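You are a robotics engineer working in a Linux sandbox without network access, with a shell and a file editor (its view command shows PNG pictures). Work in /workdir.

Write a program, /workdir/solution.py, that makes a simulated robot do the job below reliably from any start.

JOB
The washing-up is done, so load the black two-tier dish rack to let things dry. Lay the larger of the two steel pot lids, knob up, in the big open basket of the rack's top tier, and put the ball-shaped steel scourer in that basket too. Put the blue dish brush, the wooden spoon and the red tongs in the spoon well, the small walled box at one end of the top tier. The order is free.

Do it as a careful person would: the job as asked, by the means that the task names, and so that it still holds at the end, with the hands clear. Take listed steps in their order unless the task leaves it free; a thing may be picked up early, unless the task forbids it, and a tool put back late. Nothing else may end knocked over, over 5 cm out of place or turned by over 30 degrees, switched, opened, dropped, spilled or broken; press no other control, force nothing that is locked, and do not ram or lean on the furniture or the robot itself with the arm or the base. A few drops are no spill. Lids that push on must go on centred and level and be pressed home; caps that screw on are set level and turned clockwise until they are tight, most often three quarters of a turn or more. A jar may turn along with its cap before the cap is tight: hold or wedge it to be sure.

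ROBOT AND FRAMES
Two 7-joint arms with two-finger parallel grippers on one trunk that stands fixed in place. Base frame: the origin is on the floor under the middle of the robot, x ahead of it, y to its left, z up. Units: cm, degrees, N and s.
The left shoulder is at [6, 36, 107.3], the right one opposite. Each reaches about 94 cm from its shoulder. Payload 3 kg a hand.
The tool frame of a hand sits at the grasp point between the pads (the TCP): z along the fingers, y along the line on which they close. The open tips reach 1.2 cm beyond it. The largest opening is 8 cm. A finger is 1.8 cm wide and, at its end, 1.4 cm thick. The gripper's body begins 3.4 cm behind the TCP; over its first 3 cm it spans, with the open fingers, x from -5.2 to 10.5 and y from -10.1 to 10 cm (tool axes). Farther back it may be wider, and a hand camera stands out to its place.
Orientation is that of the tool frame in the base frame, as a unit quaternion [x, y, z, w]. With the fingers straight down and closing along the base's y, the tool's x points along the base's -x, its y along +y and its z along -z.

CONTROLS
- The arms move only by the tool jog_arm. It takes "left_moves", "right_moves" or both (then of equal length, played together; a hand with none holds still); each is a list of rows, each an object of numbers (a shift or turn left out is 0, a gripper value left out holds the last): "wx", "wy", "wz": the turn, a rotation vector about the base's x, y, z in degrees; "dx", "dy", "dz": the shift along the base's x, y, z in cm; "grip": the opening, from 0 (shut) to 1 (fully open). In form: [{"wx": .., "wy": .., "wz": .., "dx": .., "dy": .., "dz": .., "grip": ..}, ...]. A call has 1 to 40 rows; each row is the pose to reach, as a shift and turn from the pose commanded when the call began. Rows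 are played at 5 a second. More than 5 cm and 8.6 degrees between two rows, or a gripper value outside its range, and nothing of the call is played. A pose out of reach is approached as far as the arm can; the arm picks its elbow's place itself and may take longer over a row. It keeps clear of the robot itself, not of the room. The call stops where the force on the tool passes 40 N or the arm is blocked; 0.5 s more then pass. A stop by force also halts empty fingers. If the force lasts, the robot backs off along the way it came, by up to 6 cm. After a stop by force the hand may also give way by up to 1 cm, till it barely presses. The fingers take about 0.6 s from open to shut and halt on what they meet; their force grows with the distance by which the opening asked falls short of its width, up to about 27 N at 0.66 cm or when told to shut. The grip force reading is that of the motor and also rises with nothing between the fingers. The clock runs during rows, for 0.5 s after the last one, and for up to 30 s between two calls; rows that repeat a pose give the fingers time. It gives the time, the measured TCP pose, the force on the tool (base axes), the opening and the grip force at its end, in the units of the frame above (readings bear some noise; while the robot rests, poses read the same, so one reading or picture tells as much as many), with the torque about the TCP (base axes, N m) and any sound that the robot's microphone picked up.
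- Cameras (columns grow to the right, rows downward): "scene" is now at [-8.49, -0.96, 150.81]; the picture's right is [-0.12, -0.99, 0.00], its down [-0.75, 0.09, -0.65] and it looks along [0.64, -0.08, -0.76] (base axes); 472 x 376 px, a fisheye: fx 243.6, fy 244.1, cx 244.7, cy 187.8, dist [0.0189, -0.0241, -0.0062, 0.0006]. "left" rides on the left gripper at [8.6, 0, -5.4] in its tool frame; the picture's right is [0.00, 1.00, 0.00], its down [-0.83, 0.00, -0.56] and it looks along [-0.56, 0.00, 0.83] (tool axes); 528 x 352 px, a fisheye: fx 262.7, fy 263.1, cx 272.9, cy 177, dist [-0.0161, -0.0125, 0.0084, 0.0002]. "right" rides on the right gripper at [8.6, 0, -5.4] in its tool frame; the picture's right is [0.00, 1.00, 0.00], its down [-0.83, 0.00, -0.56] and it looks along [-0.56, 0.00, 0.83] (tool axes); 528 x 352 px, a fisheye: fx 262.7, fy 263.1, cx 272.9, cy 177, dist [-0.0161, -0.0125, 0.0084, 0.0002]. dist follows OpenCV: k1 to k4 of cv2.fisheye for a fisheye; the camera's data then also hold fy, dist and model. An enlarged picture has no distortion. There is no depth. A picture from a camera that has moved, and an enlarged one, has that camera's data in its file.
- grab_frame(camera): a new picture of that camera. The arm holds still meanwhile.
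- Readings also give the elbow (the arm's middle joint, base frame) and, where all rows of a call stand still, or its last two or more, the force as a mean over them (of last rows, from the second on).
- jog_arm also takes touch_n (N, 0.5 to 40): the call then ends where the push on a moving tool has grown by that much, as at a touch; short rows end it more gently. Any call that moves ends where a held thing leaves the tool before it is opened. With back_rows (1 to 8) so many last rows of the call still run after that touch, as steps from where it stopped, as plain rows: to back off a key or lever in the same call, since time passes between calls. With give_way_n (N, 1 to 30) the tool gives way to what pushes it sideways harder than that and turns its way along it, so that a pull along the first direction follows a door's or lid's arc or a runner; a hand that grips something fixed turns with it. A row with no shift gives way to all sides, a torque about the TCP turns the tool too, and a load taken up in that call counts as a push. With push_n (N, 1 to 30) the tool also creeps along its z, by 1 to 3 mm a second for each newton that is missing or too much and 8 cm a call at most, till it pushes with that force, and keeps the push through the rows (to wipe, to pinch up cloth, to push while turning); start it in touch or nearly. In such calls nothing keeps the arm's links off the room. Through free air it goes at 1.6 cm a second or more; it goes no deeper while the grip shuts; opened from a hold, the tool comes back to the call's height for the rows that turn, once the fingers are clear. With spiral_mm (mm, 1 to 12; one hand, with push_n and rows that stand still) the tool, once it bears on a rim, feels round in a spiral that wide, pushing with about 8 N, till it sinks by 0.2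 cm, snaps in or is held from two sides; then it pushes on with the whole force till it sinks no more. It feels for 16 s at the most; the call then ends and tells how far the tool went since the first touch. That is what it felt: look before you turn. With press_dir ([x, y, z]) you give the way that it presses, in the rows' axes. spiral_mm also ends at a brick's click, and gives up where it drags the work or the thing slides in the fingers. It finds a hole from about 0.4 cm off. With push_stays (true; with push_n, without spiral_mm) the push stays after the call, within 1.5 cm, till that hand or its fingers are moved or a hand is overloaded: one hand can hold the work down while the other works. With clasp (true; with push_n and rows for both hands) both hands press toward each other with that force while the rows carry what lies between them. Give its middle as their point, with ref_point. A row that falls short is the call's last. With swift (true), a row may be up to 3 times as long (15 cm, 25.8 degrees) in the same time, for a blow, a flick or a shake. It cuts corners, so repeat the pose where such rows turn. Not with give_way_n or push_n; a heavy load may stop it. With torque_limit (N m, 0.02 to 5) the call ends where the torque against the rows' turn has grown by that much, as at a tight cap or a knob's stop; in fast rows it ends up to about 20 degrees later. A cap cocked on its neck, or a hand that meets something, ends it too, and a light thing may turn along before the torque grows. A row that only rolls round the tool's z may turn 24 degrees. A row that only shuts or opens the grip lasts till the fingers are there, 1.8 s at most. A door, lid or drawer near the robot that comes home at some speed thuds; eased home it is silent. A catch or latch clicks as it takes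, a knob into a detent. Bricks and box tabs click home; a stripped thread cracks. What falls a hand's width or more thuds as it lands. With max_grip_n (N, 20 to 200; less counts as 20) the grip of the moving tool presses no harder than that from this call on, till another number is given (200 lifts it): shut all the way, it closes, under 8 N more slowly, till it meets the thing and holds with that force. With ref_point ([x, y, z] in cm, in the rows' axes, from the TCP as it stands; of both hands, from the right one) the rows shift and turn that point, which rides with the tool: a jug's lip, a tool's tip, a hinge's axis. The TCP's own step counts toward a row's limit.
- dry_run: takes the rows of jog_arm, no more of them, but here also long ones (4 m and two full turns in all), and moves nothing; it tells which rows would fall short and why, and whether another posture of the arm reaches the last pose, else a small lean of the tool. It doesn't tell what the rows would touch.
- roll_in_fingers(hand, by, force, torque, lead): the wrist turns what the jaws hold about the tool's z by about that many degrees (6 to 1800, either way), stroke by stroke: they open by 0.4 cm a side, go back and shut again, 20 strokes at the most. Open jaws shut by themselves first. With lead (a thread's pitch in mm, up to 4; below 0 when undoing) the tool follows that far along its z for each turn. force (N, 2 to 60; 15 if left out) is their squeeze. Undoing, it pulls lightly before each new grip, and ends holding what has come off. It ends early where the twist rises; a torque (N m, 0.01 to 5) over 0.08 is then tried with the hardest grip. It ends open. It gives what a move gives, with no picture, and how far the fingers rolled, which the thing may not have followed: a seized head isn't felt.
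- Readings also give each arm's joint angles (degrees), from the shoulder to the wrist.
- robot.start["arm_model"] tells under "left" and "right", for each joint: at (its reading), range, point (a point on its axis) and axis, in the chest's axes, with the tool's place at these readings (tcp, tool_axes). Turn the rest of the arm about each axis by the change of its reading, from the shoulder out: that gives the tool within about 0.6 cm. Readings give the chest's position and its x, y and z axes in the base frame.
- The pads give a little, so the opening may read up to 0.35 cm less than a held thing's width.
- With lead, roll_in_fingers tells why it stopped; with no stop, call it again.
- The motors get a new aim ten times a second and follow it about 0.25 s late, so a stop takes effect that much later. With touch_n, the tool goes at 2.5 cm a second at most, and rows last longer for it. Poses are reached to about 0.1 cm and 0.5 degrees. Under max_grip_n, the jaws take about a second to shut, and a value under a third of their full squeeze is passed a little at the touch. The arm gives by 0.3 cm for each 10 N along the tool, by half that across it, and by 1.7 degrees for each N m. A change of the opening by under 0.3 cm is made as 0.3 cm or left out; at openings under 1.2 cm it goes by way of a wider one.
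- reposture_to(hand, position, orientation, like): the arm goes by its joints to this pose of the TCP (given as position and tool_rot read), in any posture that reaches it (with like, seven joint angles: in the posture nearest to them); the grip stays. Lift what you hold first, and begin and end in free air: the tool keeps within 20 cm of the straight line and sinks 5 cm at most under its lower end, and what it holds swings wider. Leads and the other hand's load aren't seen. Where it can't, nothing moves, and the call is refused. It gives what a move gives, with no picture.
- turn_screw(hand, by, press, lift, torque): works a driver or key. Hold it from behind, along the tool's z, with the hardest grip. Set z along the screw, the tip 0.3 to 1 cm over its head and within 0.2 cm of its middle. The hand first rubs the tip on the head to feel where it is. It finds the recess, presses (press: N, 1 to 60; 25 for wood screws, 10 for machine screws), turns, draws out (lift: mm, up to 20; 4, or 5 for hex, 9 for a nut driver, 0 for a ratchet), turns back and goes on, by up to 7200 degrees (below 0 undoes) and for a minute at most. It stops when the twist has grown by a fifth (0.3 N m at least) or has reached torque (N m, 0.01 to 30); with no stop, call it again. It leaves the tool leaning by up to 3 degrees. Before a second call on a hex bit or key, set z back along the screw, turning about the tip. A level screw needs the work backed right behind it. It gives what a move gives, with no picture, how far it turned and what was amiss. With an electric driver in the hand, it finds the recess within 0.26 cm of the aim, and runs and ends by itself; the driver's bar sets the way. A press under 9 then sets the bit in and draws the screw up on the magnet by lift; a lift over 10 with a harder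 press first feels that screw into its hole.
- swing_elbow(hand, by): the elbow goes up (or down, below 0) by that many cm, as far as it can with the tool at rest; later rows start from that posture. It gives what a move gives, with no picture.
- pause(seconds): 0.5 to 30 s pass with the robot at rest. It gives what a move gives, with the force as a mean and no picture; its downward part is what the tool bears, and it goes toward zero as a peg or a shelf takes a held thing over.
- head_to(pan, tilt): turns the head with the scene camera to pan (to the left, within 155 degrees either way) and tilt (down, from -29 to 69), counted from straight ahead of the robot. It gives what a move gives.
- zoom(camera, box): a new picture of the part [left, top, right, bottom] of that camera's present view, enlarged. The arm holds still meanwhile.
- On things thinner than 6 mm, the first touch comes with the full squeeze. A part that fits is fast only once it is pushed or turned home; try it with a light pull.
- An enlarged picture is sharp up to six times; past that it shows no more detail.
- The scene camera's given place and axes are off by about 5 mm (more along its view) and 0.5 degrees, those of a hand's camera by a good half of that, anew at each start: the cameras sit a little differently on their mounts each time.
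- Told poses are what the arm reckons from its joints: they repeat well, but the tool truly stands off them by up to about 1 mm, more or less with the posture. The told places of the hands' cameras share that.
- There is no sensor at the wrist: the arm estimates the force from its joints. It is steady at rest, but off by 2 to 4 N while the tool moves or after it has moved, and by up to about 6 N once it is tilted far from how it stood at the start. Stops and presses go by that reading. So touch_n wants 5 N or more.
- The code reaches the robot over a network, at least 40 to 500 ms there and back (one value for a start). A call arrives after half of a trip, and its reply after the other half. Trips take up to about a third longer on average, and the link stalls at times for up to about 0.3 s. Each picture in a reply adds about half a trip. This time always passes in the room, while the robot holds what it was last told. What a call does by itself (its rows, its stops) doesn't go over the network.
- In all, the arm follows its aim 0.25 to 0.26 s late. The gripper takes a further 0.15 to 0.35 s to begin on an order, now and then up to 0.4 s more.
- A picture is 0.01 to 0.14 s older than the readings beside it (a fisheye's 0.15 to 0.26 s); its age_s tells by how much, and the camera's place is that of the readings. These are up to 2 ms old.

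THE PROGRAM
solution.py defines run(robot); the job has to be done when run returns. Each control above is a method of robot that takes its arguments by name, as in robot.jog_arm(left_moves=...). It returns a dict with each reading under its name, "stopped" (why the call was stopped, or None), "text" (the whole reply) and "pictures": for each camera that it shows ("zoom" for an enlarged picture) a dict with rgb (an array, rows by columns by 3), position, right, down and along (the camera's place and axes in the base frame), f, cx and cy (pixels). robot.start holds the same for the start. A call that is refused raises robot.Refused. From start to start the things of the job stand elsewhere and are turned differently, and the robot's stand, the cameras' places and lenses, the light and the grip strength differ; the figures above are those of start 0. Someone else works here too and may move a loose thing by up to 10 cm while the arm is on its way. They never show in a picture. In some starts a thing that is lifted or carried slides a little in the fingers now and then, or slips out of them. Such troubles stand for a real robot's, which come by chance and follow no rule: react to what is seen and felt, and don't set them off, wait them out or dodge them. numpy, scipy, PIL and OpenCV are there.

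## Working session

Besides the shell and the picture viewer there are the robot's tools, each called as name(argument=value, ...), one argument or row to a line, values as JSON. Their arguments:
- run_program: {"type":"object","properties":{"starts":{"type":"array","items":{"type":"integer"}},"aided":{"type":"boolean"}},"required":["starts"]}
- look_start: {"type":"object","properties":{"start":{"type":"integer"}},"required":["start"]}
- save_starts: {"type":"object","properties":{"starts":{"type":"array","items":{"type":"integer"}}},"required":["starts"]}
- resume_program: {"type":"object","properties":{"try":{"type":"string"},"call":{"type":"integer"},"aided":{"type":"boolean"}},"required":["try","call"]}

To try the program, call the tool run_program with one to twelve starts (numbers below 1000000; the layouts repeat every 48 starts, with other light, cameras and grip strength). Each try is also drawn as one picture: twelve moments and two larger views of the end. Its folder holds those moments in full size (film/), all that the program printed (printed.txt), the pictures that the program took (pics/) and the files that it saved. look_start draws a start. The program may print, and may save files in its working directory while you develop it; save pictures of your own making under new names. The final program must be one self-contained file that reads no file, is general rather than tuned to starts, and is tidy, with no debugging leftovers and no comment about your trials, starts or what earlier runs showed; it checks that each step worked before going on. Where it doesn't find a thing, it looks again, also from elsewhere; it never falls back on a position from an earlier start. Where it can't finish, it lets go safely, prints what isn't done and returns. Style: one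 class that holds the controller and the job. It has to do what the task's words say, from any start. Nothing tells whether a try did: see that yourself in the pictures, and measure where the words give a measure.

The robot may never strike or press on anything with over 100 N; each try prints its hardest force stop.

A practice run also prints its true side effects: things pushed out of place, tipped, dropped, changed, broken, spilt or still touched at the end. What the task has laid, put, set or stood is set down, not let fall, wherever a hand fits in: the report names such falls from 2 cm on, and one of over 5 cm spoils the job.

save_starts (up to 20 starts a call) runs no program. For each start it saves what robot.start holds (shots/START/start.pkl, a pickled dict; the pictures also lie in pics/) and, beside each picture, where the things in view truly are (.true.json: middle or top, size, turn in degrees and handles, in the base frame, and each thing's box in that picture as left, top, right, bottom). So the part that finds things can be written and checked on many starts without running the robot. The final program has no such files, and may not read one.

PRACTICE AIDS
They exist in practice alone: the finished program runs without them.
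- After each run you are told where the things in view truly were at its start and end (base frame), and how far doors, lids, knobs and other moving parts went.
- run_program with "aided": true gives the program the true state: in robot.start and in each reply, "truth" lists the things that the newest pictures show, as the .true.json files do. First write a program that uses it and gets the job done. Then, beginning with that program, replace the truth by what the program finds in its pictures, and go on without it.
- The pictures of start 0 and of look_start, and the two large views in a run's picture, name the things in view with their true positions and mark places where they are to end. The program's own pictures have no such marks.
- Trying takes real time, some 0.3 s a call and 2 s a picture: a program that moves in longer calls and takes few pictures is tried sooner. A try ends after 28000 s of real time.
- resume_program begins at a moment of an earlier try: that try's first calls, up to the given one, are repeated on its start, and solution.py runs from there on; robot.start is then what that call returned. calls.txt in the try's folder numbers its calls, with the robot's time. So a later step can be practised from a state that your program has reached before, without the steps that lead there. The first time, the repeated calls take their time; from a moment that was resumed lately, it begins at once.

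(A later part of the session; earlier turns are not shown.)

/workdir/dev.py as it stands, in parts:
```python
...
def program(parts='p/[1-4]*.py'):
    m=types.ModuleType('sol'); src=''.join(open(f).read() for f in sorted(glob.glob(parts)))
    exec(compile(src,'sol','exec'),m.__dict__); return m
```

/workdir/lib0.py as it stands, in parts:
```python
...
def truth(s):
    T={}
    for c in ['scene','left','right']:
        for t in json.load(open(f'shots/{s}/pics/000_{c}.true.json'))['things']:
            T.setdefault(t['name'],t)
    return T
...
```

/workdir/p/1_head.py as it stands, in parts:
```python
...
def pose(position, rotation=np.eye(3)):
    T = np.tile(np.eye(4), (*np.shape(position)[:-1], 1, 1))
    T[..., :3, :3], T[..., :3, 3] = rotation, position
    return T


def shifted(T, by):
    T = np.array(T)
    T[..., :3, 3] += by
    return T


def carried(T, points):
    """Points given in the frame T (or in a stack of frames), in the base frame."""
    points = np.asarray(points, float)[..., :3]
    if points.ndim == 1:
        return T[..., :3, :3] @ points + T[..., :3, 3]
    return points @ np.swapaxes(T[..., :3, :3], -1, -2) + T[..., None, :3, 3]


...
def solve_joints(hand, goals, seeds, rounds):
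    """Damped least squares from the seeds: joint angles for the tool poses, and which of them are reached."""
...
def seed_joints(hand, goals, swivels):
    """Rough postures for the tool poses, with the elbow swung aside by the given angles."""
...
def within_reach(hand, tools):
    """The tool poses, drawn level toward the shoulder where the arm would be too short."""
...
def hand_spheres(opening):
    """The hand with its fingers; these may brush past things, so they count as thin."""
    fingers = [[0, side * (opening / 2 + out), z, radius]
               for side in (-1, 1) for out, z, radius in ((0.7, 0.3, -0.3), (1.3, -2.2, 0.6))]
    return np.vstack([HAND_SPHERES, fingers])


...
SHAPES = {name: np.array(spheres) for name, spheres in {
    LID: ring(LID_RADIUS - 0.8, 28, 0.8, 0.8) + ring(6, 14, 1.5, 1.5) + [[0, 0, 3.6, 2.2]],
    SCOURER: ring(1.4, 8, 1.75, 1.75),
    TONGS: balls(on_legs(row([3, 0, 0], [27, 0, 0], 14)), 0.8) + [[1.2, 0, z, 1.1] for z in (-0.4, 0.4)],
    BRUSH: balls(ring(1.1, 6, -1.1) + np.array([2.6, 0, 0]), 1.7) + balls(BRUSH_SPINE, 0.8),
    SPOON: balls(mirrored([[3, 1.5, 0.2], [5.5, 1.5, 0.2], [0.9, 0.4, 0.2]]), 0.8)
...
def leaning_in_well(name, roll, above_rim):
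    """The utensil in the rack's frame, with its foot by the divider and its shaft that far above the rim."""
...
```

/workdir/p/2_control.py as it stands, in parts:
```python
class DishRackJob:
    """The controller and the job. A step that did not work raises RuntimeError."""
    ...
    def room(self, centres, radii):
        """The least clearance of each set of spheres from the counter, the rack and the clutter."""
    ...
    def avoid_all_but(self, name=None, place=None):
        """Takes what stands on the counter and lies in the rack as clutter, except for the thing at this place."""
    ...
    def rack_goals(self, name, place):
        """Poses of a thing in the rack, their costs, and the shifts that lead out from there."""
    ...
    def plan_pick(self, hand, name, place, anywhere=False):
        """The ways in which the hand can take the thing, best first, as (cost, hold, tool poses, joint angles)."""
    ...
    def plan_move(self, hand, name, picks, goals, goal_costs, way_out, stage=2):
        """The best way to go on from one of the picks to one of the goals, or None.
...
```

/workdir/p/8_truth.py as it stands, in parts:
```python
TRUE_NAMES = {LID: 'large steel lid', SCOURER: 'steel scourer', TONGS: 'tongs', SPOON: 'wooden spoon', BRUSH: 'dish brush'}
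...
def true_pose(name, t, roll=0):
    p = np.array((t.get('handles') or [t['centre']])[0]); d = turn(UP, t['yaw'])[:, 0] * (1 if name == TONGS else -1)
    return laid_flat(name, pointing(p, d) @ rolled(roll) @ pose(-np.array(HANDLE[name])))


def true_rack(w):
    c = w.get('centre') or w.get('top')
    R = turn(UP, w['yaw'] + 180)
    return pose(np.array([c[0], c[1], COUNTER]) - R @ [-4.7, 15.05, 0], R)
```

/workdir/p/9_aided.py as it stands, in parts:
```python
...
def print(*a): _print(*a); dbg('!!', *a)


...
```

```bash
cd /workdir && cat p/1b_vision.py p/3_vision.py
```

```text
# How each zone is looked at, in the rack's frame: by which hand, from which spots (x, y, z and the hand's lean
# toward the robot), the corners of the zone, and the heights at which things are sought there.
CAMERA_PLACE = np.array([8.6, 0, -5.4])
ZONES = {
    'left': ('left', [(-10, 44, 45, 10), (0, 46, 43, 10), (0, 68, 42, 10), (-10, 66, 44, 10)],
             [(-18, 21), (36, 95)], (0, 2, 4, 7, 10)),
    'right': ('right', [(-10, -47, 43, 10), (1, -48, 42, 10), (1, -35, 43, 10), (-10, -34, 44, 10)],
              [(-20, -68), (34, -21)], (0, 2, 4, 7, 10)),
    'rack': ('right', [(-10, -14, 58, 10), (-5, 2, 57, 10), (-28, 16, 56, -5), (-5, 16, 56, 10)],
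             [(-20, -30), (22, 40)], (18, 20, 22, 24, 26, 28, 30, 32)),
}
SURE = 0.55
MOST_STEPS = 12


# Pictures

def make_view(shot):
    rotation = np.array([shot['right'], shot['down'], shot['along']], float)
    lens = np.array([[shot['f'], 0, shot['cx']], [0, shot['f'], shot['cy']], [0, 0, 1]])
    rgb = np.asarray(shot['rgb'], np.float32)
    return dict(rgb=rgb, tone=np.log(blur(rgb, 0.8) + 6), clear=np.ones(rgb.shape[:2], np.float32),
                position=np.array(shot['position'], float), matrix=lens @ rotation)


def hide_fingers(view, tool, opening):
    """Marks the part of a hand camera's view that its own fingers may cover."""
    rows, columns = np.indices(view['clear'].shape)
    rays = np.dstack([columns, rows, np.ones_like(rows)]) @ np.linalg.inv(view['matrix']).T @ tool[:3, :3]
    origin = carried(np.linalg.inv(tool), view['position'])
    _, aside, ahead = np.moveaxis(origin + rays * (origin[0] / np.maximum(-rays[..., :1], 1e-3)), 2, 0)
    view['clear'][(ahead < -2.6) | ((ahead < 2.4) & (np.abs(aside) > opening / 2 - 0.7))] = 0


def project(view, points):
    pixels = (np.asarray(points, float) - view['position']) @ view['matrix'].T
    return pixels[..., :2] / np.maximum(pixels[..., 2:], 1e-3)


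def from_above(view, image, area, height, scale):
    """An image of the view as a map of the level plane at this height; rows run along x and columns along y."""
    plane = np.column_stack([Y / scale, X / scale, np.append(area[0], height) - view['position']])
    size = ((area[1] - area[0]) * scale).astype(int)[::-1].tolist()
    return cv2.warpPerspective(image, view['matrix'] @ plane, size, flags=cv2.INTER_LINEAR | cv2.WARP_INVERSE_MAP)


def blur(image, sigma):
    return cv2.GaussianBlur(image, (0, 0), sigma)


def agreement(views, area, heights, scale):
    """For each height, a map of how well the patterns in the views agree when laid on that plane."""
    patterns = [np.log(view['rgb'].mean(2) + 10) for view in views]
    maps = []
    for height in heights:
        flat = [from_above(view, pattern, area, height, scale) for view, pattern in zip(views, patterns)]
        seen = [cv2.erode(from_above(view, view['clear'], area, height, scale), np.ones((9, 9))) > 0.99 for view in views]
        flat = [image - blur(image, 0.8 * scale) for image in flat]
        power = [blur(image ** 2, 0.6 * scale) + 1e-3 for image in flat]
        total, pairs = 0, 0
        for i in range(len(views)):
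            for k in range(i):
                both = seen[i] & seen[k]
                total = total + both * blur(flat[i] * flat[k], 0.6 * scale) / np.sqrt(power[i] * power[k])
                pairs = pairs + both
        maps.append(total / np.maximum(pairs, 3))
    return np.array(maps)


def measure_relief(views, area, heights, scale=4):
    """Points on the surfaces that stand above the lowest of the heights."""
    match = agreement(views, area, heights, scale)
    best = ndimage.maximum_filter1d(match, 9, axis=0)
    sharp = match - ndimage.minimum_filter1d(match, 13, axis=0) > 0.3
    surface = (match == best) & (match > 0.62) & sharp
    surface[:2] = surface[-1] = False
    labels, count = ndimage.label(surface, np.ones((3, 3, 3)))
    surface &= (np.bincount(labels.ravel()) > 1.5 * scale ** 2)[labels]
    level, i, k = np.nonzero(surface[:, ::2, ::2])
    return np.column_stack([area[0][0] + 2 * i / scale, area[0][1] + 2 * k / scale, heights[level]])


def sample(view, image, points):
    """The image's values at these points in space; zero outside of it."""
    pixels = project(view, points).astype(np.float32)
    return cv2.remap(image, pixels.reshape(-1, *pixels.shape[-2:]), None, cv2.INTER_LINEAR)


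def ramp(values, none, full):
    return np.clip((values - none) / (full - none), 0, 1)


def likeness(view, name):
    """How much each pixel has the thing's colour, judged against the counter's, and whether it can be seen."""
    red, green, blue = np.moveaxis(view['tone'], 2, 0)
    light = view['tone'].mean(2)
    if name == RACK:
        like = ramp(light, -0.2, -1.5)
    elif name == TONGS:
        like = ramp(red - green, 0.15, 0.55) * ramp(green - blue, 0.3, 0.1)
    elif name == BRUSH:
        like = ramp(blue - red, 0.35, 0.6)
    elif name == SPOON:
        like = ramp(red - green, 0.08, 0.2) * ramp(red - green, 0.6, 0.45) * ramp(green - blue, 0.05, 0.18)
    else:
        like = ramp(blue - red, -0.02, 0.2) * ramp(blue - red, 0.6, 0.45)
        if name == LID:
            like *= ramp(light, -0.3, 0.1)
        else:
            grain = blur(np.abs(light - blur(light, 2)), 5)
            like *= ramp(blur(light, 3), -1, -0.7) * ramp(blur(light, 3), 0.5, 0.2) * ramp(grain, 0.02, 0.04)
            like *= ramp(blur(light, 22), 0.4, 0.15)
    like = 0.7 * blur(like, 1.2) + 0.3 * blur(like, 4)
    return np.dstack([like * view['clear'], view['clear']])


def support(views, maps, points):
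    """The mean likeness of each point over the views that see it, and how many do."""
    total = sum(sample(view, like, points) for view, like in zip(views, maps))
    lacking = np.maximum(min(len(views), 2) - total[..., 1], 0)
    return (total[..., 0] + 0.3 * lacking) / (total[..., 1] + lacking), total[..., 1]


def outline(name):
    """The points of a thing's outline, with a weight that is negative for those beside it."""
    on, beside = OUTLINES[name]
    return np.array(balls(on, 1 / len(on)) + balls(beside, -1 / len(beside)))


def nudged(T, steps, pivot):
    """The pose after each small step: a shift and a turn about the pivot, in its own frame."""
    rotations = Rotation.from_rotvec(steps[:, 3:], degrees=True).as_matrix()
    return T @ pose(steps[:, :3] + pivot - rotations @ pivot, rotations)


def refine(rate, T, spread, pivot=np.zeros(3)):
    """Climbs to the best-rated pose near this one, by random steps that begin with the given spread."""
    chance = np.random.default_rng(0)
    for size in 0.8 ** np.arange(14):
        steps = chance.normal(size=(160, 6)) * spread * size
        best = steps[np.argsort(-rate(nudged(T, steps, pivot)))[:10]]
        T = nudged(T, best.mean(0, keepdims=True), pivot)[0]
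    return T


def guesses(name, spots, support_there):
    """Poses of a utensil along lines through two spots of its colour."""
    chance = np.random.default_rng(0)
    seeds = spots[support_there >= 0.55 * support_there.max()]
    first, second = seeds[chance.integers(len(seeds), size=(2, 40000))]
    apart = np.flatnonzero(np.abs(np.linalg.norm(second - first, axis=1) - 16) < 10)[:12000]
    lines = pointing(first[apart], (second - first)[apart])
    steps = np.zeros((len(lines), 6))
    steps[:, 0] = chance.uniform(-0.7 * LENGTH[name], 0, len(lines))
    steps[:, 3] = 45 * chance.integers(8, size=len(lines))
    return nudged(lines, steps, np.zeros(3)) @ np.linalg.inv(leg_frame(name == TONGS))


def rater(name, views, model):
    """A function that rates poses of the thing, from 0 to 1, by the views and by how it would rest there."""
    maps = [likeness(view, name) for view in views]

    def rate(poses):
        rating = support(views, maps, carried(poses, model))[0] @ model[:, 3]
        if name != RACK:
            heights = undersides(name, poses) - COUNTER
            at_foot = heights[:, SHAPES[name][:, 0] < 11].min(1)
            rating -= 0.1 * np.maximum(-heights.min(1) - 0.3, 0) + 0.03 * np.clip(at_foot, 0, 2)
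            rating -= np.maximum(np.abs(poses[:, 2, 0]) - 0.8, 0)
        return rating
    return rate


def best_fit(rate, poses, spread, pivot=np.zeros(3)):
    """Refines the most promising of the poses and returns the best one with its rating."""
    ratings = np.concatenate([rate(part) for part in np.array_split(poses, len(poses) // 4000 + 1)])
    fits = np.array([refine(rate, T, spread, pivot) for T in poses[np.argsort(-ratings)[:8]]])
    return fits[rate(fits).argmax()], rate(fits).max()


def locate(name, views, spots):
    """The pose of the thing that fits the views best, and its rating."""
    rate = rater(name, views, outline(name))
    if name in ROUND:
        return best_fit(rate, pose(spots.reshape(-1, 3)), [1, 1, 1, 4, 4, 0] if name == LID else [1, 1, 1, 0, 0, 0])
    poses = guesses(name, spots.reshape(-1, 3), support(views, [likeness(v, name) for v in views], spots)[0].ravel())
    if not len(poses):
        return None, 0
    found, _ = best_fit(rate, poses, [1.5, 0.6, 0.6, 25, 4, 4], middle(name))
    sides = [pointing(found[:3, 3], found[:3, 0]) @ rolled(roll) for roll in (0, 90, 180, 270)]
    return best_fit(rate, np.array([found, *sides]), [0.6, 0.5, 0.5, 6, 3, 3], middle(name))


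def grid(*axes):
    return np.stack(np.meshgrid(*axes, indexing='ij'), -1).astype(float)

    # Seeing

    def picture(self, camera):
        """An undistorted picture, with its colours set off against those of the counter."""
        box = [100, 0, 450, 350] if camera in HANDS else [105, 50, 385, 330]
        view = make_view(self.robot.zoom(camera=camera, box=box)['pictures']['zoom'])
        if camera in HANDS:
            hide_fingers(view, self.tool(camera), self.width(camera))
        if self.rack is not None and camera not in self.granite:
            side = -1 if camera == 'right' else 1
            strip = carried(self.rack, grid(range(-10, 16), side * np.arange(36, 60), 0).reshape(-1, 3))
            tones = sample(view, np.dstack([view['tone'], view['clear']]), strip)[0]
            if (tones[:, 3] > 0.99).sum() > 60:
                self.granite[camera] = np.median(tones[tones[:, 3] > 0.99, :3], axis=0)
        view['tone'] -= self.granite.get(camera, np.median(view['tone']))
        return view

    def look_from(self, hand, frame, spot):
        """A picture from above, with the camera at this spot of the frame."""
        stance = frame[:3, :3] @ turn(Y, spot[3]) @ FINGERS_DOWN
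        self.go_to(hand, pose(carried(frame, spot[:3]) - stance @ CAMERA_PLACE, stance))
        return self.picture(hand)

    def find_rack(self):
        """Fits the rack's top rim and the well's walls to pictures from high above the counter."""
        self.make_way_for('right')
        places = grid(np.arange(48, 85, 0.7), np.arange(-60, 20, 0.7), COUNTER).reshape(-1, 3)
        poses = np.concatenate([pose(places, turn(UP, yaw)) for yaw in range(-12, 13, 3)])
        for y in (-24, -8, -40):
            view = self.look_from('right', np.eye(4), (50, y, COUNTER + 65, 10))
            rack, rating = best_fit(rater(RACK, [view], outline(RACK)), poses, [0.6, 0.6, 0, 0, 0, 1.5])
            if rating > 0.25:
                self.rack = rack
                self.survey('rack', np.zeros(4))
                return
        raise RuntimeError('the dish rack was not found')

    def survey(self, zone, offset):
        """Looks at a zone from several sides. This also renews the rack's pose or the relief of the counter."""
        hand, spots, bounds, _ = ZONES[zone]
        self.avoid_all_but()
        self.make_way_for(hand)
        if self.width(hand) < FULL_OPENING - 0.3:
            self.grip(hand, FULL_OPENING)
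        views = [self.look_from(hand, self.rack, np.add(spot, offset)) for spot in spots]
        if zone == 'rack':
            steps = grid(np.arange(-6, 6.1, 0.6), np.arange(-6, 6.1, 0.6), 0, 0, 0, range(-12, 13, 3)).reshape(-1, 6)
            rate = rater(RACK, views, outline(RACK))
            rack, rating = best_fit(rate, nudged(self.rack, steps, np.zeros(3)), [0.4, 0.4, 0, 0, 0, 1])
            if rating > 0.2:
                self.rack = rack
        else:
            relief = measure_relief(views, self.rack[:2, 3] + bounds, COUNTER + np.arange(0, 14, 0.5))
            self.relief[zone] = relief[self.rack_gap(relief) > 2]
        return views

    def zone_of(self, point):
        x, y, z = carried(np.linalg.inv(self.rack), point)
        return 'rack' if abs(y) < RIM_Y + (9 if z > 14 else 0) else 'left' if y > 0 else 'right'

    def find(self, name):
        """The pose of a thing. It is sought where it is likely to be, then elsewhere, then from other spots."""
        zones = sorted(ZONES, key=lambda zone: zone != self.likely_zone[name])
        for offset, zone in product(((0, 0, 0, 0), (-6, 5, 4, -8)), zones):
            if (zone, offset) not in self.views:
                self.views[zone, offset] = self.survey(zone, offset)
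            _, _, (low, high), heights = ZONES[zone]
            heights = np.array(heights) + (0 if name in ROUND else 1)
            spots = grid(heights, np.arange(low[0], high[0], 0.8), np.arange(low[1], high[1], 0.8))[..., [1, 2, 0]]
            spots = carried(self.rack, spots.reshape(-1, *spots.shape[2:]))
            place, rating = locate(name, self.views[zone, offset], spots)
            if rating > SURE and self.zone_of(carried(place, middle(name))) == zone:
                self.likely_zone[name] = zone
                flat = laid_flat(name, place)
                if np.abs(np.sort(undersides(name, flat)) - np.sort(undersides(name, place))).max() < 2:
                    return flat
                return place if name in ROUND else pointing(place[:3, 3], place[:3, 0]) @ rolled(quarter_roll(place))
        raise RuntimeError('it was not found')

    def recheck(self, hand, name, place):
        """Looks at the thing from close by, and returns the small level move that corrects its pose."""
        view = self.picture(hand)
        model = outline(name)
        model = model[sample(view, cv2.erode(view['clear'], np.ones((25, 25)), borderValue=0),
                             carried(place, model))[0] > 0.99]
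        in_view = model[model[:, 3] > 0, 3].sum()
        if in_view < 0.15:
            return np.eye(4)
        model[:, 3] /= in_view
        rate = rater(name, [view], model)
        centre = pose(carried(place, model[:, :3].mean(0)))

        def rate_move(moved):
            return rate(moved @ np.linalg.inv(centre) @ place) - 0.02 * ((moved - centre)[:, :3] ** 2).sum((1, 2))

        moved = refine(rate_move, centre, [0.5, 0.5, 0, 0, 0, 0 if name in ROUND else 1])
        if rate_move(moved[None])[0] < 0.35 or np.linalg.norm((moved - centre)[:3, 3]) > 1.6:
            raise RuntimeError('it is no longer where it was seen')
        return moved @ np.linalg.inv(centre)

    def watch_well(self):
        """Turns the head to where utensils are held before they go into the well, and notes the counter's colour."""
        x, y, z = carried(self.rack, [-5, 28, 28]) - self.robot.start['pictures']['scene']['position']
        self.command('head_to', pan=float(np.degrees(np.arctan2(y, x))),
                     tilt=float(np.degrees(np.arctan2(-z, np.hypot(x, y)))))
        self.picture('scene')

    def measure_hold(self, hand, name, hold):
        """The tool's pose in the frame of the utensil, which may have slid along or swung between the pads."""
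        rate = rater(name, [self.picture('scene')], outline(name))
        steps = grid(range(-8, 9), 0, range(-2, 3), 0, range(-80, 81, 4), 0).reshape(-1, 6)
        tool = self.tool(hand)
        seen, rating = best_fit(lambda moved: rate(moved @ np.linalg.inv(hold)), nudged(tool, steps, np.zeros(3)),
                                [0.5, 0, 0.5, 0, 2, 0])
        if rating < 0.3:
            return hold
        change = np.linalg.inv(seen) @ tool
        return pose((hold @ change - hold)[0, 3] * X) @ hold @ pose([0, 0, 0], change[:3, :3])

    def is_stowed(self, name, place):
        local = np.linalg.inv(self.rack) @ place
        x, y, z = carried(local, middle(name))
        if name == LID:
            return abs(x - 1) < 3.5 and -13 < y < -1.5 and TIER_FLOOR < z < ARCH_TOP + 1.6 and local[2, 2] > 0.99
        if name == SCOURER:
            return abs(x) < 12 and -21.5 < y < DIVIDER_Y - 1 and TIER_FLOOR - 3 < z < ARCH_TOP + 1.5
        ends = carried(local, [X, (LENGTH[name] - 1) * X])
        end_x, end_y, end_z = ends[ends[:, 2].argmin()]
        return (WELL_FRONT - 2 < end_x < WELL_BACK + 0.7 and DIVIDER_Y - 1.5 < end_y < RIM_Y - 2
                and TIER_FLOOR - 4 < end_z < 24.5)
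```

```bash
cd /workdir && cat p/4_job.py p/8_truth.py p/9_aided.py; cat t8.py dev.py ll.py
```

```text
    # Handling

    def is_holding(self, hand, name):
        low, high = HELD_WIDTH[name]
        return low < self.width(hand) < high and self.state[f'{hand}_finger_force'] > 5

    def check_held(self, hand, name):
        if not self.is_holding(hand, name):
            raise RuntimeError(f'it is not in the fingers (opening {self.width(hand)} cm)')

    def feel_to(self, hand, goal, tolerance=0.6, speed=4):
        """Moves on gently, and fails if the hand meets something before the goal."""
        for _ in range(2):
            if self.jog(hand, goal, speed, touch_n=8) < tolerance:
                return
        raise RuntimeError(f'the {hand} hand met something on its way')

    def pick(self, name, place, plan):
        hand, (low, hover, high) = plan['hand'], plan['pick']
        self.travel(hand, plan['pick_joints'][2])
        self.grip(hand, self.pick_opening(name, place))
        self.jog(hand, hover)
        low = self.recheck(hand, name, place) @ low
        self.jog(hand, shifted(low, 4.5 * UP))
        self.feel_to(hand, low)
        for _ in range(2):
            if self.state['stopped']:
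                self.jog(hand, shifted(self.tool(hand), 0.12 * UP))
            self.grip(hand, 0)
            if not self.state['stopped']:
                break
        self.check_held(hand, name)
        for goal in (hover, high)[:plan['stage']]:
            self.jog(hand, goal, 10)
            self.check_held(hand, name)

    def carry(self, name, place, plan):
        """Brings the held thing above its goal. Returns the plan, made anew if a utensil has shifted on the way."""
        hand = plan['hand']
        self.reposture(hand, plan['put_joints'][plan['stage']])
        self.check_held(hand, name)
        if name in ROUND or not plan['into_rack']:
            return plan
        hold = self.measure_hold(hand, name, plan['hold'])
        if np.linalg.norm((np.linalg.inv(hold) - np.linalg.inv(plan['hold']))[:3, 3]) < 1.5:
            return plan
        here = (0, hold, None, np.tile(self.joints(hand), (3, 1)))
        anew = self.plan_move(hand, name, [here], *self.rack_goals(name, place))
        if not anew:
            raise RuntimeError('it has shifted in the fingers')
        self.reposture(hand, anew['put_joints'][2])
        self.check_held(hand, name)
        return dict(anew, into_rack=True)

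    def set_down(self, hand, name, path, early, sink=0.8):
        """Lowers the held thing until it touches, at most so much earlier than planned, lets go and draws back."""
        low, near, high = path
        self.feel_to(hand, near)
        self.check_held(hand, name)
        if self.jog(hand, shifted(low, -sink * UP), 1.5, touch_n=6) > sink + early:
            self.feel_to(hand, shifted(low, -sink * UP), sink + early, 1.5)
        self.grip(hand, self.width(hand) + RELEASE_SLACK[name])
        self.jog(hand, within_reach(hand, shifted(self.tool(hand), 4.5 * UP)), 4, touch_n=10)
        self.jog(hand, high)

    def move(self, name, place, plan):
        """Picks the thing up and sets it down at its goal; if that cannot be done, it goes back to its place."""
        hand, stage, way = plan['hand'], plan['stage'], plan
        self.pick(name, place, plan)
        try:
            way = self.carry(name, place, plan)
            self.set_down(hand, name, way['put'], early=2.5 if name in ROUND else 3.5,
                          sink=0 if name == SCOURER and plan['into_rack'] else 0.8)
        except RuntimeError:
            if self.is_holding(hand, name):
                self.jog(hand, way['put'][stage])
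                self.reposture(hand, plan['pick_joints'][stage])
                self.set_down(hand, name, plan['pick'], early=5, sink=0.3)
            raise

    def push(self, name, place, plan):
        hand, (_, hover, begin, end, after, high) = plan['hand'], plan['push']
        self.travel(hand, plan['joints'][0])
        self.jog(hand, hover)
        correction = self.recheck(hand, name, place)
        self.grip(hand, 0)
        self.feel_to(hand, correction @ begin)
        self.feel_to(hand, correction @ end, 3)
        self.jog(hand, after)
        self.jog(hand, high)

    def back_off(self, hand, name):
        """Lets go of whatever the hand may hold and raises it."""
        self.grip(hand, self.width(hand) + RELEASE_SLACK[name])
        now = self.tool(hand)
        self.jog(hand, within_reach(hand, shifted(now, max(TRAVEL_HEIGHT + 3 - now[2, 3], 0) * UP)))

    # The job

    def take_step(self, name, place):
        plan = self.plan_step(name, place)
        hand = plan['hand']
        self.steps[name] += 1
        self.views.clear()
        self.make_way_for(hand)
        try:
            if 'push' in plan:
                self.push(name, place, plan)
            else:
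                self.move(name, place, plan)
                self.likely_zone[name] = self.zone_of(plan['put'][0][:3, 3])
        except RuntimeError as setback:
            print(f'{name}: {setback}')
            self.setbacks[name] += 1
            self.likely_zone[name] = self.zone_of(self.tool(hand)[:3, 3])
            self.back_off(hand, name)

    def stow(self, name):
        """Takes steps with the thing until it is seen in its place in the rack."""
        self.stowed.pop(name, None)
        place = self.find(name)
        while not self.is_stowed(name, place):
            if self.steps[name] >= MOST_STEPS:
                raise RuntimeError('it could not be put in its place')
            self.take_step(name, place)
            place = self.find(name)
        self.stowed[name] = place

    def load_rack(self):
        """Goes through the things until a whole round has needed no handling. Returns what is not done, and why."""
        while True:
            undone, steps_before = {}, sum(self.steps.values())
            for name in THINGS:
                try:
                    self.stow(name)
                except RuntimeError as reason:
                    undone[name] = reason
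            if sum(self.steps.values()) == steps_before:
                return undone

    def run(self):
        try:
            self.find_rack()
            self.watch_well()
            undone = self.load_rack()
        except RuntimeError as reason:
            undone = dict.fromkeys(THINGS, reason)
        for hand in HANDS:
            try:
                self.park(hand)
            except RuntimeError as reason:
                undone[f'drawing back the {hand} hand'] = reason
        for what, reason in undone.items():
            print(f'Not done: {what}: {reason}')
        if not undone:
            print('The rack is loaded.')


TRUE_NAMES = {LID: 'large steel lid', SCOURER: 'steel scourer', TONGS: 'tongs', SPOON: 'wooden spoon', BRUSH: 'dish brush'}
HANDLE = {SPOON: [20.85, 0, 0], BRUSH: [19, 0, 0], TONGS: [11.4, 0, 0], LID: [0, 0, 5], SCOURER: [0, 0, 1.75]}


def true_pose(name, t, roll=0):
    p = np.array((t.get('handles') or [t['centre']])[0]); d = turn(UP, t['yaw'])[:, 0] * (1 if name == TONGS else -1)
    return laid_flat(name, pointing(p, d) @ rolled(roll) @ pose(-np.array(HANDLE[name])))


def true_rack(w):
    c = w.get('centre') or w.get('top')
    R = turn(UP, w['yaw'] + 180)
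    return pose(np.array([c[0], c[1], COUNTER]) - R @ [-4.7, 15.05, 0], R)


import pickle, time
DBG = open('debug.txt', 'w')
_print = print
def dbg(*a): _print(*a, file=DBG, flush=True)
def print(*a): _print(*a); dbg('!!', *a)


class Tap:
    """Counts calls, logs replies and keeps the newest truth."""
    def __init__(self, robot):
        self.r, self.start, self.Refused, self.n, self.truth, self.fresh = robot, robot.start, robot.Refused, 0, {}, []
        self.note(robot.start)

    def note(self, reply):
        if reply.get('pictures'): self.shot = reply['pictures'].get('zoom')
        if reply.get('truth') is not None and reply.get('pictures'):
            self.fresh = [t['name'] for t in reply['truth']]
            for t in reply['truth']: self.truth[t['name']] = t

    def __getattr__(self, name):
        def call(**kw):
            self.n += 1
            reply = getattr(self.r, name)(**kw); self.note(reply)
            extra = [l for l in reply['text'].split('\n') if not l.startswith(('left_', 'right_', 'chest', 'head', 'time_s')) and 'joints allow' not in l and l.strip() and not l.startswith('stops so far')]
            if name in ('jog_arm', 'reposture_to') and (reply.get('stopped') or extra):
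                h = kw.get('hand') or ('left' if 'left_moves' in kw else 'right')
                why = (reply.get('stopped') or '').split('): ')[-1][:45].replace('the force on the tool changed by as much as w', 'touch')
                dbg('   #%d %s t=%.0f %s w%s' % (self.n, name[:4], reply['time_s'], reply[h + '_position'], reply[h + '_gripper_width']), why, *[e[:150] for e in extra if not e.startswith('stopped')])
            return reply
        return call


class Logged(DishRackJob):
    def __init__(self, robot):
        super().__init__(Tap(robot)); self.log = []; self.tag = 'rack wide'
        np.set_printoptions(precision=1, suppress=True, linewidth=200)

    def say(self, *a): dbg('#%d t=%.0f' % (self.robot.n, self.state['time_s']), *a)

    def picture(self, camera):
        view = super().picture(camera); shot = self.robot.shot; hand = camera if camera in HANDS else getattr(self, 'busy', 'left')
        self.log.append(dict(tag=self.tag, n=self.robot.n, hand=camera, tool=self.tool(hand), width=self.width(hand), truth=dict(self.robot.truth), fresh=self.robot.fresh,
                             rack=self.rack, extra=getattr(self, 'extra', None), granite=self.granite.get(camera),
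                             shot={k: v for k, v in shot.items() if k != 'rgb'}, png=cv2.imencode('.png', np.asarray(shot['rgb']))[1]))
        return view

    def survey(self, zone, offset):
        self.tag = 'survey %s %d' % (zone, self.robot.n)
        views = super().survey(zone, offset); w = self.robot.truth.get('dish rack spoon well'); self.tag = 'other'
        if zone == 'rack':
            now = np.r_[self.rack[:2, 3], np.degrees(np.arcsin(self.rack[1, 0]))]
            if np.abs(now - getattr(self, 'told', 0)).max() > 0.5:
                self.told = now; self.say('rack', now, *(['true', true_rack(w)[:2, 3], w['yaw']] if w else []))
        return views

    def off(self, name, place):
        t = self.robot.truth.get(TRUE_NAMES[name])
        return 'err %s' % (carried(place, HANDLE[name]) - (t.get('handles') or [t['centre']])[0]) if t else ''

    def find(self, name):
        place = super().find(name); t = self.robot.truth.get(TRUE_NAMES[name]); ok = self.is_stowed(name, place)
        if not (ok and name in getattr(self, 'said', {})):
            self.say('found', name, self.in_rack_frame(name, place), 'dir', place[:3, 0] if name not in ROUND else place[:3, 2], 'roll', quarter_roll(place), self.off(name, place),
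                     *(['STOWED', carried(np.linalg.inv(self.rack), t['centre']) if t else '', t and t['tilt']] if ok else []))
        if ok: self.said = {**getattr(self, 'said', {}), name: 1}
        return place

    def recheck(self, hand, name, place):
        self.tag = 'hover ' + name; self.extra = place
        move = super().recheck(hand, name, place)
        dbg('   hover', carried(move @ place, HANDLE[name]) - carried(place, HANDLE[name]), self.off(name, move @ place))
        return move

    def measure_hold(self, hand, name, hold):
        self.tag = 'held ' + name; self.extra = hold; self.busy = hand
        new = super().measure_hold(hand, name, hold)
        dbg('   held w', self.width(hand), 'foot moved', np.linalg.inv(new)[:3, 3] - np.linalg.inv(hold)[:3, 3], self.off(name, self.tool(hand) @ np.linalg.inv(hold)), self.off(name, self.tool(hand) @ np.linalg.inv(new)))
        return new

    def plan_step(self, name, place):
        t0 = time.time(); plan = super().plan_step(name, place)
        kind = 'push' if 'push' in plan else 'direct' if plan['into_rack'] else 'relay'
        dbg('   plan', plan['hand'], kind, 'm', self.margin, 'cost %.1f' % plan['cost'], 'hold', plan.get('hold', np.eye(4))[:3, 3], 'z', (plan.get('pick') if kind != 'push' else plan['push'][2:])[0][:3, 2], *(['put', plan['put'][0][:3, 3]] if kind != 'push' else []), '%.0fs' % (time.time() - t0))
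        return plan


def run(robot):
    job = Logged(robot)
    try:
        job.run()
    finally:
        pickle.dump(job.log, open('log.pkl', 'wb'))
from lib0 import *
import dev,time,sys,os
m=dev.program('p/[128]*.py'); np.set_printoptions(precision=1,suppress=True,linewidth=200)
class R: start={}
names=[n for n in m.THINGS if sys.argv[1] in n or sys.argv[1]=='all']
for s in map(int,sys.argv[2:]):
    T=truth(s); j=m.DishRackJob(R); j.rack=m.true_rack(T['dish rack spoon well'])
    off=j.rack[:3,3]-[63.65,-24.85,86]
    j.relief={'left':np.array([np.array(p)+c for c,r,z in [((102.5,31,0),12.3,96),((85,52.5,0),5,90),((88,10,0),2,91),((84.6,-72.4,0),8.4,90.5)] for p in m.ring(r+.7,60,z)])+off}
    for n in names:
        if m.TRUE_NAMES[n] not in T: continue
        P=m.true_pose(n,T[m.TRUE_NAMES[n]],int(os.environ.get('ROLL',0))); t=time.time()
        j.stowed={k:j.rack@(m.pose([1,-3.6,22.2]) if k==m.LID else m.pose([1,-17.5,17.6]) if k==m.SCOURER else m.shifted(m.leaning_in_well(k,0,0),[0,-0.8,0])) for k in m.THINGS[:m.THINGS.index(n)]}
        h='%d %s %-12s'%(s,off[:2].round(),n)
        try: p=j.plan_step(n,P)
        except RuntimeError: print(h,'NONE',(P[:3,3]-off)[:2],P[:2,0]); continue
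        h+=' %s m%.1f cost %.1f %.1fs'%(p['hand'],j.margin,p['cost'],time.time()-t)
        if 'push' in p: print(h,'PUSH',p['push'][2][:2,3]-off[:2],p['push'][3][:2,3]-off[:2],p['push'][2][:3,2],j.arm_room(p['hand'],p['joints'],m.hand_spheres(0)).min().round(1)); continue
        room=[j.arm_room(p['hand'],p[k],m.hand_spheres(3)).min().round(1) for k in('pick_joints','put_joints')]
        G=p['put'][0]@np.linalg.inv(p['hold'])
        print(h,'DIRECT' if p['into_rack'] else 'RELAY%d'%p['stage'],'room',*room,'hold',p['hold'][:3,3],'z',p['pick'][0][:3,2],p['put'][0][:3,2],'' if p['into_rack'] else (G[:2,3]-off[:2],G[:2,0]))
"""offline helpers: load program parts as a module, truth -> poses"""
import glob,types,sys,numpy as np
def program(parts='p/[1-4]*.py'):
    m=types.ModuleType('sol'); src=''.join(open(f).read() for f in sorted(glob.glob(parts)))
    exec(compile(src,'sol','exec'),m.__dict__); return m
import pickle,sys,cv2,numpy as np
def load(run): return pickle.load(open(f'/workdir/runs/{run}/log.pkl','rb'))
def img(e): return cv2.imdecode(e['png'],cv2.IMREAD_COLOR)
def sheet(ims,cols,out,gamma=0.7,scale=1):
    ims=[(255*(np.clip(i,0,255)/255.)**gamma).astype(np.uint8) for i in ims]
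    if scale!=1: ims=[cv2.resize(i,None,fx=scale,fy=scale,interpolation=cv2.INTER_AREA if scale<1 else cv2.INTER_CUBIC) for i in ims]
    h=max(i.shape[0] for i in ims); w=max(i.shape[1] for i in ims)
    S=np.zeros((h*((len(ims)-1)//cols+1),w*cols,3),np.uint8)
    for k,i in enumerate(ims): S[k//cols*h:k//cols*h+i.shape[0],k%cols*w:k%cols*w+i.shape[1]]=i if i.ndim==3 else i[...,None]
    cv2.imwrite(out,S[...,::-1])
if __name__=='__main__':
    L=load(sys.argv[1])
    if len(sys.argv)==2: print('; '.join(f"{i}:{e['tag']}#{e['n']}" for i,e in enumerate(L)))
    else: sheet([img(L[int(i)]) for i in sys.argv[2:]],3,'a.png',scale=0.8)
```

```bash
cd /workdir && cat > t10.py <<'EOF'
from lib0 import *
import dev,time,sys,os
m=dev.program('p/[128]*.py'); np.set_printoptions(precision=1,suppress=True,linewidth=200)
class R: start={}
s=int(sys.argv[1]); n=m.BRUSH
T=truth(s); j=m.DishRackJob(R); j.rack=m.true_rack(T['dish rack spoon well'])
P=m.true_pose(n,T[m.TRUE_NAMES[n]],0)
for stow in (0,1):
    j.stowed={k:j.rack@(m.pose([1,-3.6,22.2]) if k==m.LID else m.pose([1,-17.5,17.6]) if k==m.SCOURER else m.shifted(m.leaning_in_well(k,0,0),[0,-0.8,0])) for k in m.THINGS[:m.THINGS.index(n)]}
    j.avoid_all_but(n,P)
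    if not stow: j.clutter=None
    picks=j.plan_pick('left',n,P); print(len(picks))
    goals,gc,wo=j.rack_goals(n,P)
    print(np.linalg.inv(j.rack)@goals[1])
    for c,hold,path,_ in picks[:12]:
        low=np.array([g@hold for g in goals])
        paths=np.stack([low,m.shifted(low,wo[0]),m.within_reach('left',m.shifted(low,wo[1]))],1)
        out=[]
        for k in range(3):
            jo,re=m.solve_joints('left',paths[:,k],m.seed_joints('left',paths[:,k],np.zeros(len(low))),40)
            out.append(re*1)
        sp=m.hand_spheres(3.6)
        print('%.1f'%c,hold[:3,3],hold[:3,2],hold[:3,0],*out,j.room(m.carried(low,sp),sp[:,3]), low[1,:3,3])
EOF
python3 t10.py 0; cat lib0.py
```

```text
75
[[ 0.  -0.9 -0.4 -1.7]
 [ 0.7  0.3 -0.7  9. ]
 [ 0.7 -0.2  0.6 18.9]
 [ 0.   0.   0.   1. ]]
0.0 [19.  -0.   0.1] [ 0.2 -0.  -1. ] [-1.  -0.  -0.2] [0 0 0 0 0] [0 0 0 0 0] [0 1 1 1 1] [2.2 2.4 2.5 2.  1.5] [ 62.7  -3.  118.8]
0.0 [19.  -0.   0.1] [ 0.2 -0.  -1. ] [ 1.  -0.   0.2] [1 1 0 0 0] [1 1 0 0 0] [1 1 1 1 1] [2.2 3.5 4.7 5.4 5.1] [ 62.7  -3.  118.8]
0.0 [19.   0.   0.1] [ 0.  0. -1.] [-1.  0.  0.] [0 0 1 0 0] [0 0 0 0 0] [0 1 1 1 1] [2.9 3.4 3.5 3.5 3.2] [ 62.7  -3.  118.9]
0.0 [19.   0.   0.1] [ 0.  0. -1.] [ 1. -0. -0.] [1 1 1 0 0] [1 1 0 0 0] [1 1 1 1 1] [2.9 4.2 5.1 5.4 5.1] [ 62.7  -3.  118.9]
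0.1 [19.  -0.   0.2] [-0.1 -0.  -1. ] [-1.  -0.   0.1] [0 0 0 0 0] [0 0 1 0 0] [1 1 1 1 1] [3.5 4.6 4.8 4.8 4.7] [ 62.6  -3.  119. ]
0.1 [19.  -0.   0.2] [-0.1 -0.  -1. ] [ 1.  -0.  -0.1] [1 1 1 0 0] [1 1 1 0 0] [1 1 1 1 1] [3.5 4.8 5.2 5.5 5.2] [ 62.6  -3.  119. ]
0.3 [19.1  0.   0.3] [-0.3  0.  -1. ] [-1.  -0.   0.3] [0 0 0 0 0] [0 0 0 0 0] [1 1 1 1 1] [4.1 5.1 5.2 5.5 5.2] [ 62.6  -3.  119. ]
0.3 [19.1  0.   0.3] [-0.3  0.  -1. ] [ 1.  -0.  -0.3] [1 1 1 0 0] [1 1 1 0 0] [1 1 1 1 1] [4.1 5.1 5.2 5.5 5.2] [ 62.6  -3.  119. ]
0.4 [19.2 -0.   0.3] [-0.4  0.  -0.9] [-0.9  0.   0.4] [0 0 0 0 0] [0 0 0 0 0] [1 1 1 1 0] [4.7 5.2 5.3 5.6 5.3] [ 62.6  -3.  119.1]
0.7 [17.5  0.  -0.1] [ 0.2 -0.  -1. ] [-1.  -0.  -0.2] [0 0 0 0 0] [0 0 0 0 0] [0 1 1 1 1] [1.1 1.1 1.1 1.  0.6] [ 62.7  -3.9 117.7]
0.7 [17.5  0.  -0.1] [ 0.2 -0.  -1. ] [ 1.  -0.   0.2] [1 1 0 0 0] [1 1 0 0 0] [1 1 1 1 1] [1.1 2.5 3.6 4.3 4. ] [ 62.7  -3.9 117.7]
0.7 [17.5  0.  -0. ] [ 0.  0. -1.] [-1.  0.  0.] [0 0 1 0 0] [0 0 0 0 0] [0 1 1 1 1] [1.7 1.8 2.  2.  1.9] [ 62.7  -3.9 117.7]
75
[[ 0.  -0.9 -0.4 -1.7]
 [ 0.7  0.3 -0.7  9. ]
 [ 0.7 -0.2  0.6 18.9]
 [ 0.   0.   0.   1. ]]
0.0 [19.  -0.   0.1] [ 0.2 -0.  -1. ] [-1.  -0.  -0.2] [0 0 0 0 0] [0 0 0 0 0] [0 1 1 1 1] [1.5 2.  2.2 2.  1.5] [ 62.7  -3.  118.8]
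0.0 [19.  -0.   0.1] [ 0.2 -0.  -1. ] [ 1.  -0.   0.2] [1 1 0 0 0] [1 1 0 0 0] [1 1 1 1 1] [1.5 2.  2.2 2.6 3. ] [ 62.7  -3.  118.8]
0.0 [19.   0.   0.1] [ 0.  0. -1.] [-1.  0.  0.] [0 0 1 0 0] [0 0 0 0 0] [0 1 1 1 1] [1.5 2.  2.2 2.6 3. ] [ 62.7  -3.  118.9]
0.0 [19.   0.   0.1] [ 0.  0. -1.] [ 1. -0. -0.] [1 1 1 0 0] [1 1 0 0 0] [1 1 1 1 1] [1.5 2.  2.2 2.6 3. ] [ 62.7  -3.  118.9]
0.1 [19.  -0.   0.2] [-0.1 -0.  -1. ] [-1.  -0.   0.1] [0 0 0 0 0] [0 0 1 0 0] [1 1 1 1 1] [1.6 2.1 2.3 2.7 3.1] [ 62.6  -3.  119. ]
0.1 [19.  -0.   0.2] [-0.1 -0.  -1. ] [ 1.  -0.  -0.1] [1 1 1 0 0] [1 1 1 0 0] [1 1 1 1 1] [1.6 2.1 2.3 2.7 3.1] [ 62.6  -3.  119. ]
0.3 [19.1  0.   0.3] [-0.3  0.  -1. ] [-1.  -0.   0.3] [0 0 0 0 0] [0 0 0 0 0] [1 1 1 1 1] [1.7 2.2 2.4 2.8 3.1] [ 62.6  -3.  119. ]
0.3 [19.1  0.   0.3] [-0.3  0.  -1. ] [ 1.  -0.  -0.3] [1 1 1 0 0] [1 1 1 0 0] [1 1 1 1 1] [1.7 2.2 2.4 2.8 3.1] [ 62.6  -3.  119. ]
0.4 [19.2 -0.   0.3] [-0.4  0.  -0.9] [-0.9  0.   0.4] [0 0 0 0 0] [0 0 0 0 0] [1 1 1 1 0] [1.7 2.2 2.4 2.8 3.2] [ 62.6  -3.  119.1]
0.7 [17.5  0.  -0.1] [ 0.2 -0.  -1. ] [-1.  -0.  -0.2] [0 0 0 0 0] [0 0 0 0 0] [0 1 1 1 1] [1.1 1.1 1.1 1.  0.6] [ 62.7  -3.9 117.7]
0.7 [17.5  0.  -0.1] [ 0.2 -0.  -1. ] [ 1.  -0.   0.2] [1 1 0 0 0] [1 1 0 0 0] [1 1 1 1 1] [1.1 1.7 1.9 2.3 2.7] [ 62.7  -3.9 117.7]
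0.7 [17.5  0.  -0. ] [ 0.  0. -1.] [-1.  0.  0.] [0 0 1 0 0] [0 0 0 0 0] [0 1 1 1 1] [1.2 1.7 1.9 2.  1.9] [ 62.7  -3.9 117.7]
import json,pickle,numpy as np
def truth(s):
    T={}
    for c in ['scene','left','right']:
        for t in json.load(open(f'shots/{s}/pics/000_{c}.true.json'))['things']:
            T.setdefault(t['name'],t)
    return T
def start(s): return pickle.load(open(f'shots/{s}/start.pkl','rb'))
```

```bash
cd /workdir && cat >> t10.py <<'EOF'
print('----')
for wo2 in ([0.5,10,14],[0,10,16],[0,8,16],[0,6,16],[0,10,18],[0,12,20]):
    inward=-3.1
    wo=np.array([[0.2*inward,1,4.5],[wo2[0]*inward,wo2[1],wo2[2]]])@j.rack[:3,:3].T
    t=time.time(); p=j.plan_move('left',n,picks,goals,gc,wo)
    if p:
        load=np.column_stack([m.carried(np.linalg.inv(p['hold']),m.SHAPES[n]),m.SHAPES[n][:,3]])
        pp=p['put']; path=np.concatenate([np.linspace(pp[2],pp[1],6),np.linspace(pp[1],pp[0],4)])
        st=np.vstack([np.column_stack([m.carried(at,m.SHAPES[k]),m.SHAPES[k][:,3]]) for k,at in j.stowed.items()])
        d=np.linalg.norm(m.carried(path,load)[:,:,None]-st[:,:3],axis=-1)-load[:,3,None]-st[:,3]
        print(wo2,'%.1f'%p['cost'],p['hold'][:3,3],p['put'][0][:3,2],d.min((1,2)), p['put'][2][:3,3]-p['put'][0][:3,3])
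    else: print(wo2,None)
EOF
python3 t10.py 0 | sed -n '/----/,$p'; python3 t10.py 3 | sed -n '/----/,$p'; awk 'NR<=0' t8.txt; python3 - <<'EOF'
import sys; sys.path.insert(0,'/workdir')
from lib0 import *
import dev
m=dev.program('p/[128]*.py')
print([ (s,)+tuple((m.true_rack(truth(s)['dish rack spoon well'])[:2,3]-[63.65,-24.85]).round().astype(int).tolist()) for s in range(48)])
EOF
```

```text
----
[0.5, 10, 14] None
[0, 10, 16] 3.9 [19.1  0.   0.3] [ 0.4  0.5 -0.8] [ 2.6  2.   1.4  0.8  0.3 -0.3 -0.3 -0.8 -0.9 -0.4] [ 0. 10. 16.]
[0, 8, 16] 3.8 [19.1  0.   0.3] [ 0.4  0.5 -0.8] [ 3.8  3.   2.1  1.3  0.6 -0.3 -0.3 -0.8 -0.9 -0.4] [ 0.  8. 16.]
[0, 6, 16] 3.8 [19.1  0.   0.3] [ 0.4  0.5 -0.8] [ 4.7  3.6  2.6  1.7  0.6 -0.3 -0.3 -0.8 -0.9 -0.4] [-0.8  6.7 16. ]
[0, 10, 18] 3.8 [19.1  0.   0.3] [ 0.4  0.5 -0.8] [ 4.1  3.2  2.3  1.4  0.6 -0.3 -0.3 -0.8 -0.9 -0.4] [ 0. 10. 18.]
[0, 12, 20] 3.8 [19.1  0.   0.3] [ 0.4  0.5 -0.8] [ 4.2  3.3  2.3  1.4  0.5 -0.3 -0.3 -0.8 -0.9 -0.4] [-0.3 12.2 20. ]
----
[0.5, 10, 14] None
[0, 10, 16] 5.9 [19.   0.1  0.8] [ 0.5  0.6 -0.6] [ 2.6  2.   1.4  0.8  0.3 -0.3 -0.3 -0.8 -0.9 -0.4] [ 0. 10. 16.]
[0, 8, 16] 5.6 [19.   0.1  0.8] [ 0.5  0.6 -0.6] [ 3.8  3.   2.1  1.3  0.6 -0.3 -0.3 -0.8 -0.9 -0.4] [ 0.  8. 16.]
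[0, 6, 16] 5.6 [19.   0.1  0.8] [ 0.5  0.6 -0.6] [ 5.   3.9  2.9  1.8  0.7 -0.3 -0.3 -0.8 -0.9 -0.4] [-0.1  6.1 16. ]
[0, 10, 18] 5.6 [19.   0.1  0.8] [ 0.5  0.6 -0.6] [ 4.1  3.2  2.3  1.4  0.6 -0.3 -0.3 -0.8 -0.9 -0.4] [ 0. 10. 18.]
[0, 12, 20] 5.6 [19.   0.1  0.8] [ 0.5  0.6 -0.6] [ 4.3  3.4  2.4  1.5  0.5 -0.3 -0.3 -0.8 -0.9 -0.4] [ 0. 12. 20.]
[(0, 0, 0), (1, 0, -5), (2, 0, 0), (3, 5, 0), (4, 5, 0), (5, 0, 0), (6, 0, 0), (7, 5, 0), (8, 5, 5), (9, 0, 0), (10, 0, 0), (11, 0, -5), (12, 0, -5), (13, 0, 0), (14, 5, -5), (15, 0, 0), (16, 0, -5), (17, 0, 0), (18, 0, -5), (19, 0, 0), (20, 0, 0), (21, 0, 0), (22, 0, 0), (23, 0, 0), (24, 0, -5), (25, 0, 0), (26, 0, 0), (27, 0, 0), (28, 5, 0), (29, 0, 0), (30, 5, 5), (31, 0, 0), (32, 0, 0), (33, 0, 0), (34, 0, -5), (35, 0, 0), (36, 0, 0), (37, 5, 0), (38, 5, 0), (39, 0, 0), (40, 0, -5), (41, 0, 0), (42, 0, -5), (43, 5, -5), (44, 0, 0), (45, 0, 0), (46, 0, 0), (47, 0, 0)]
```

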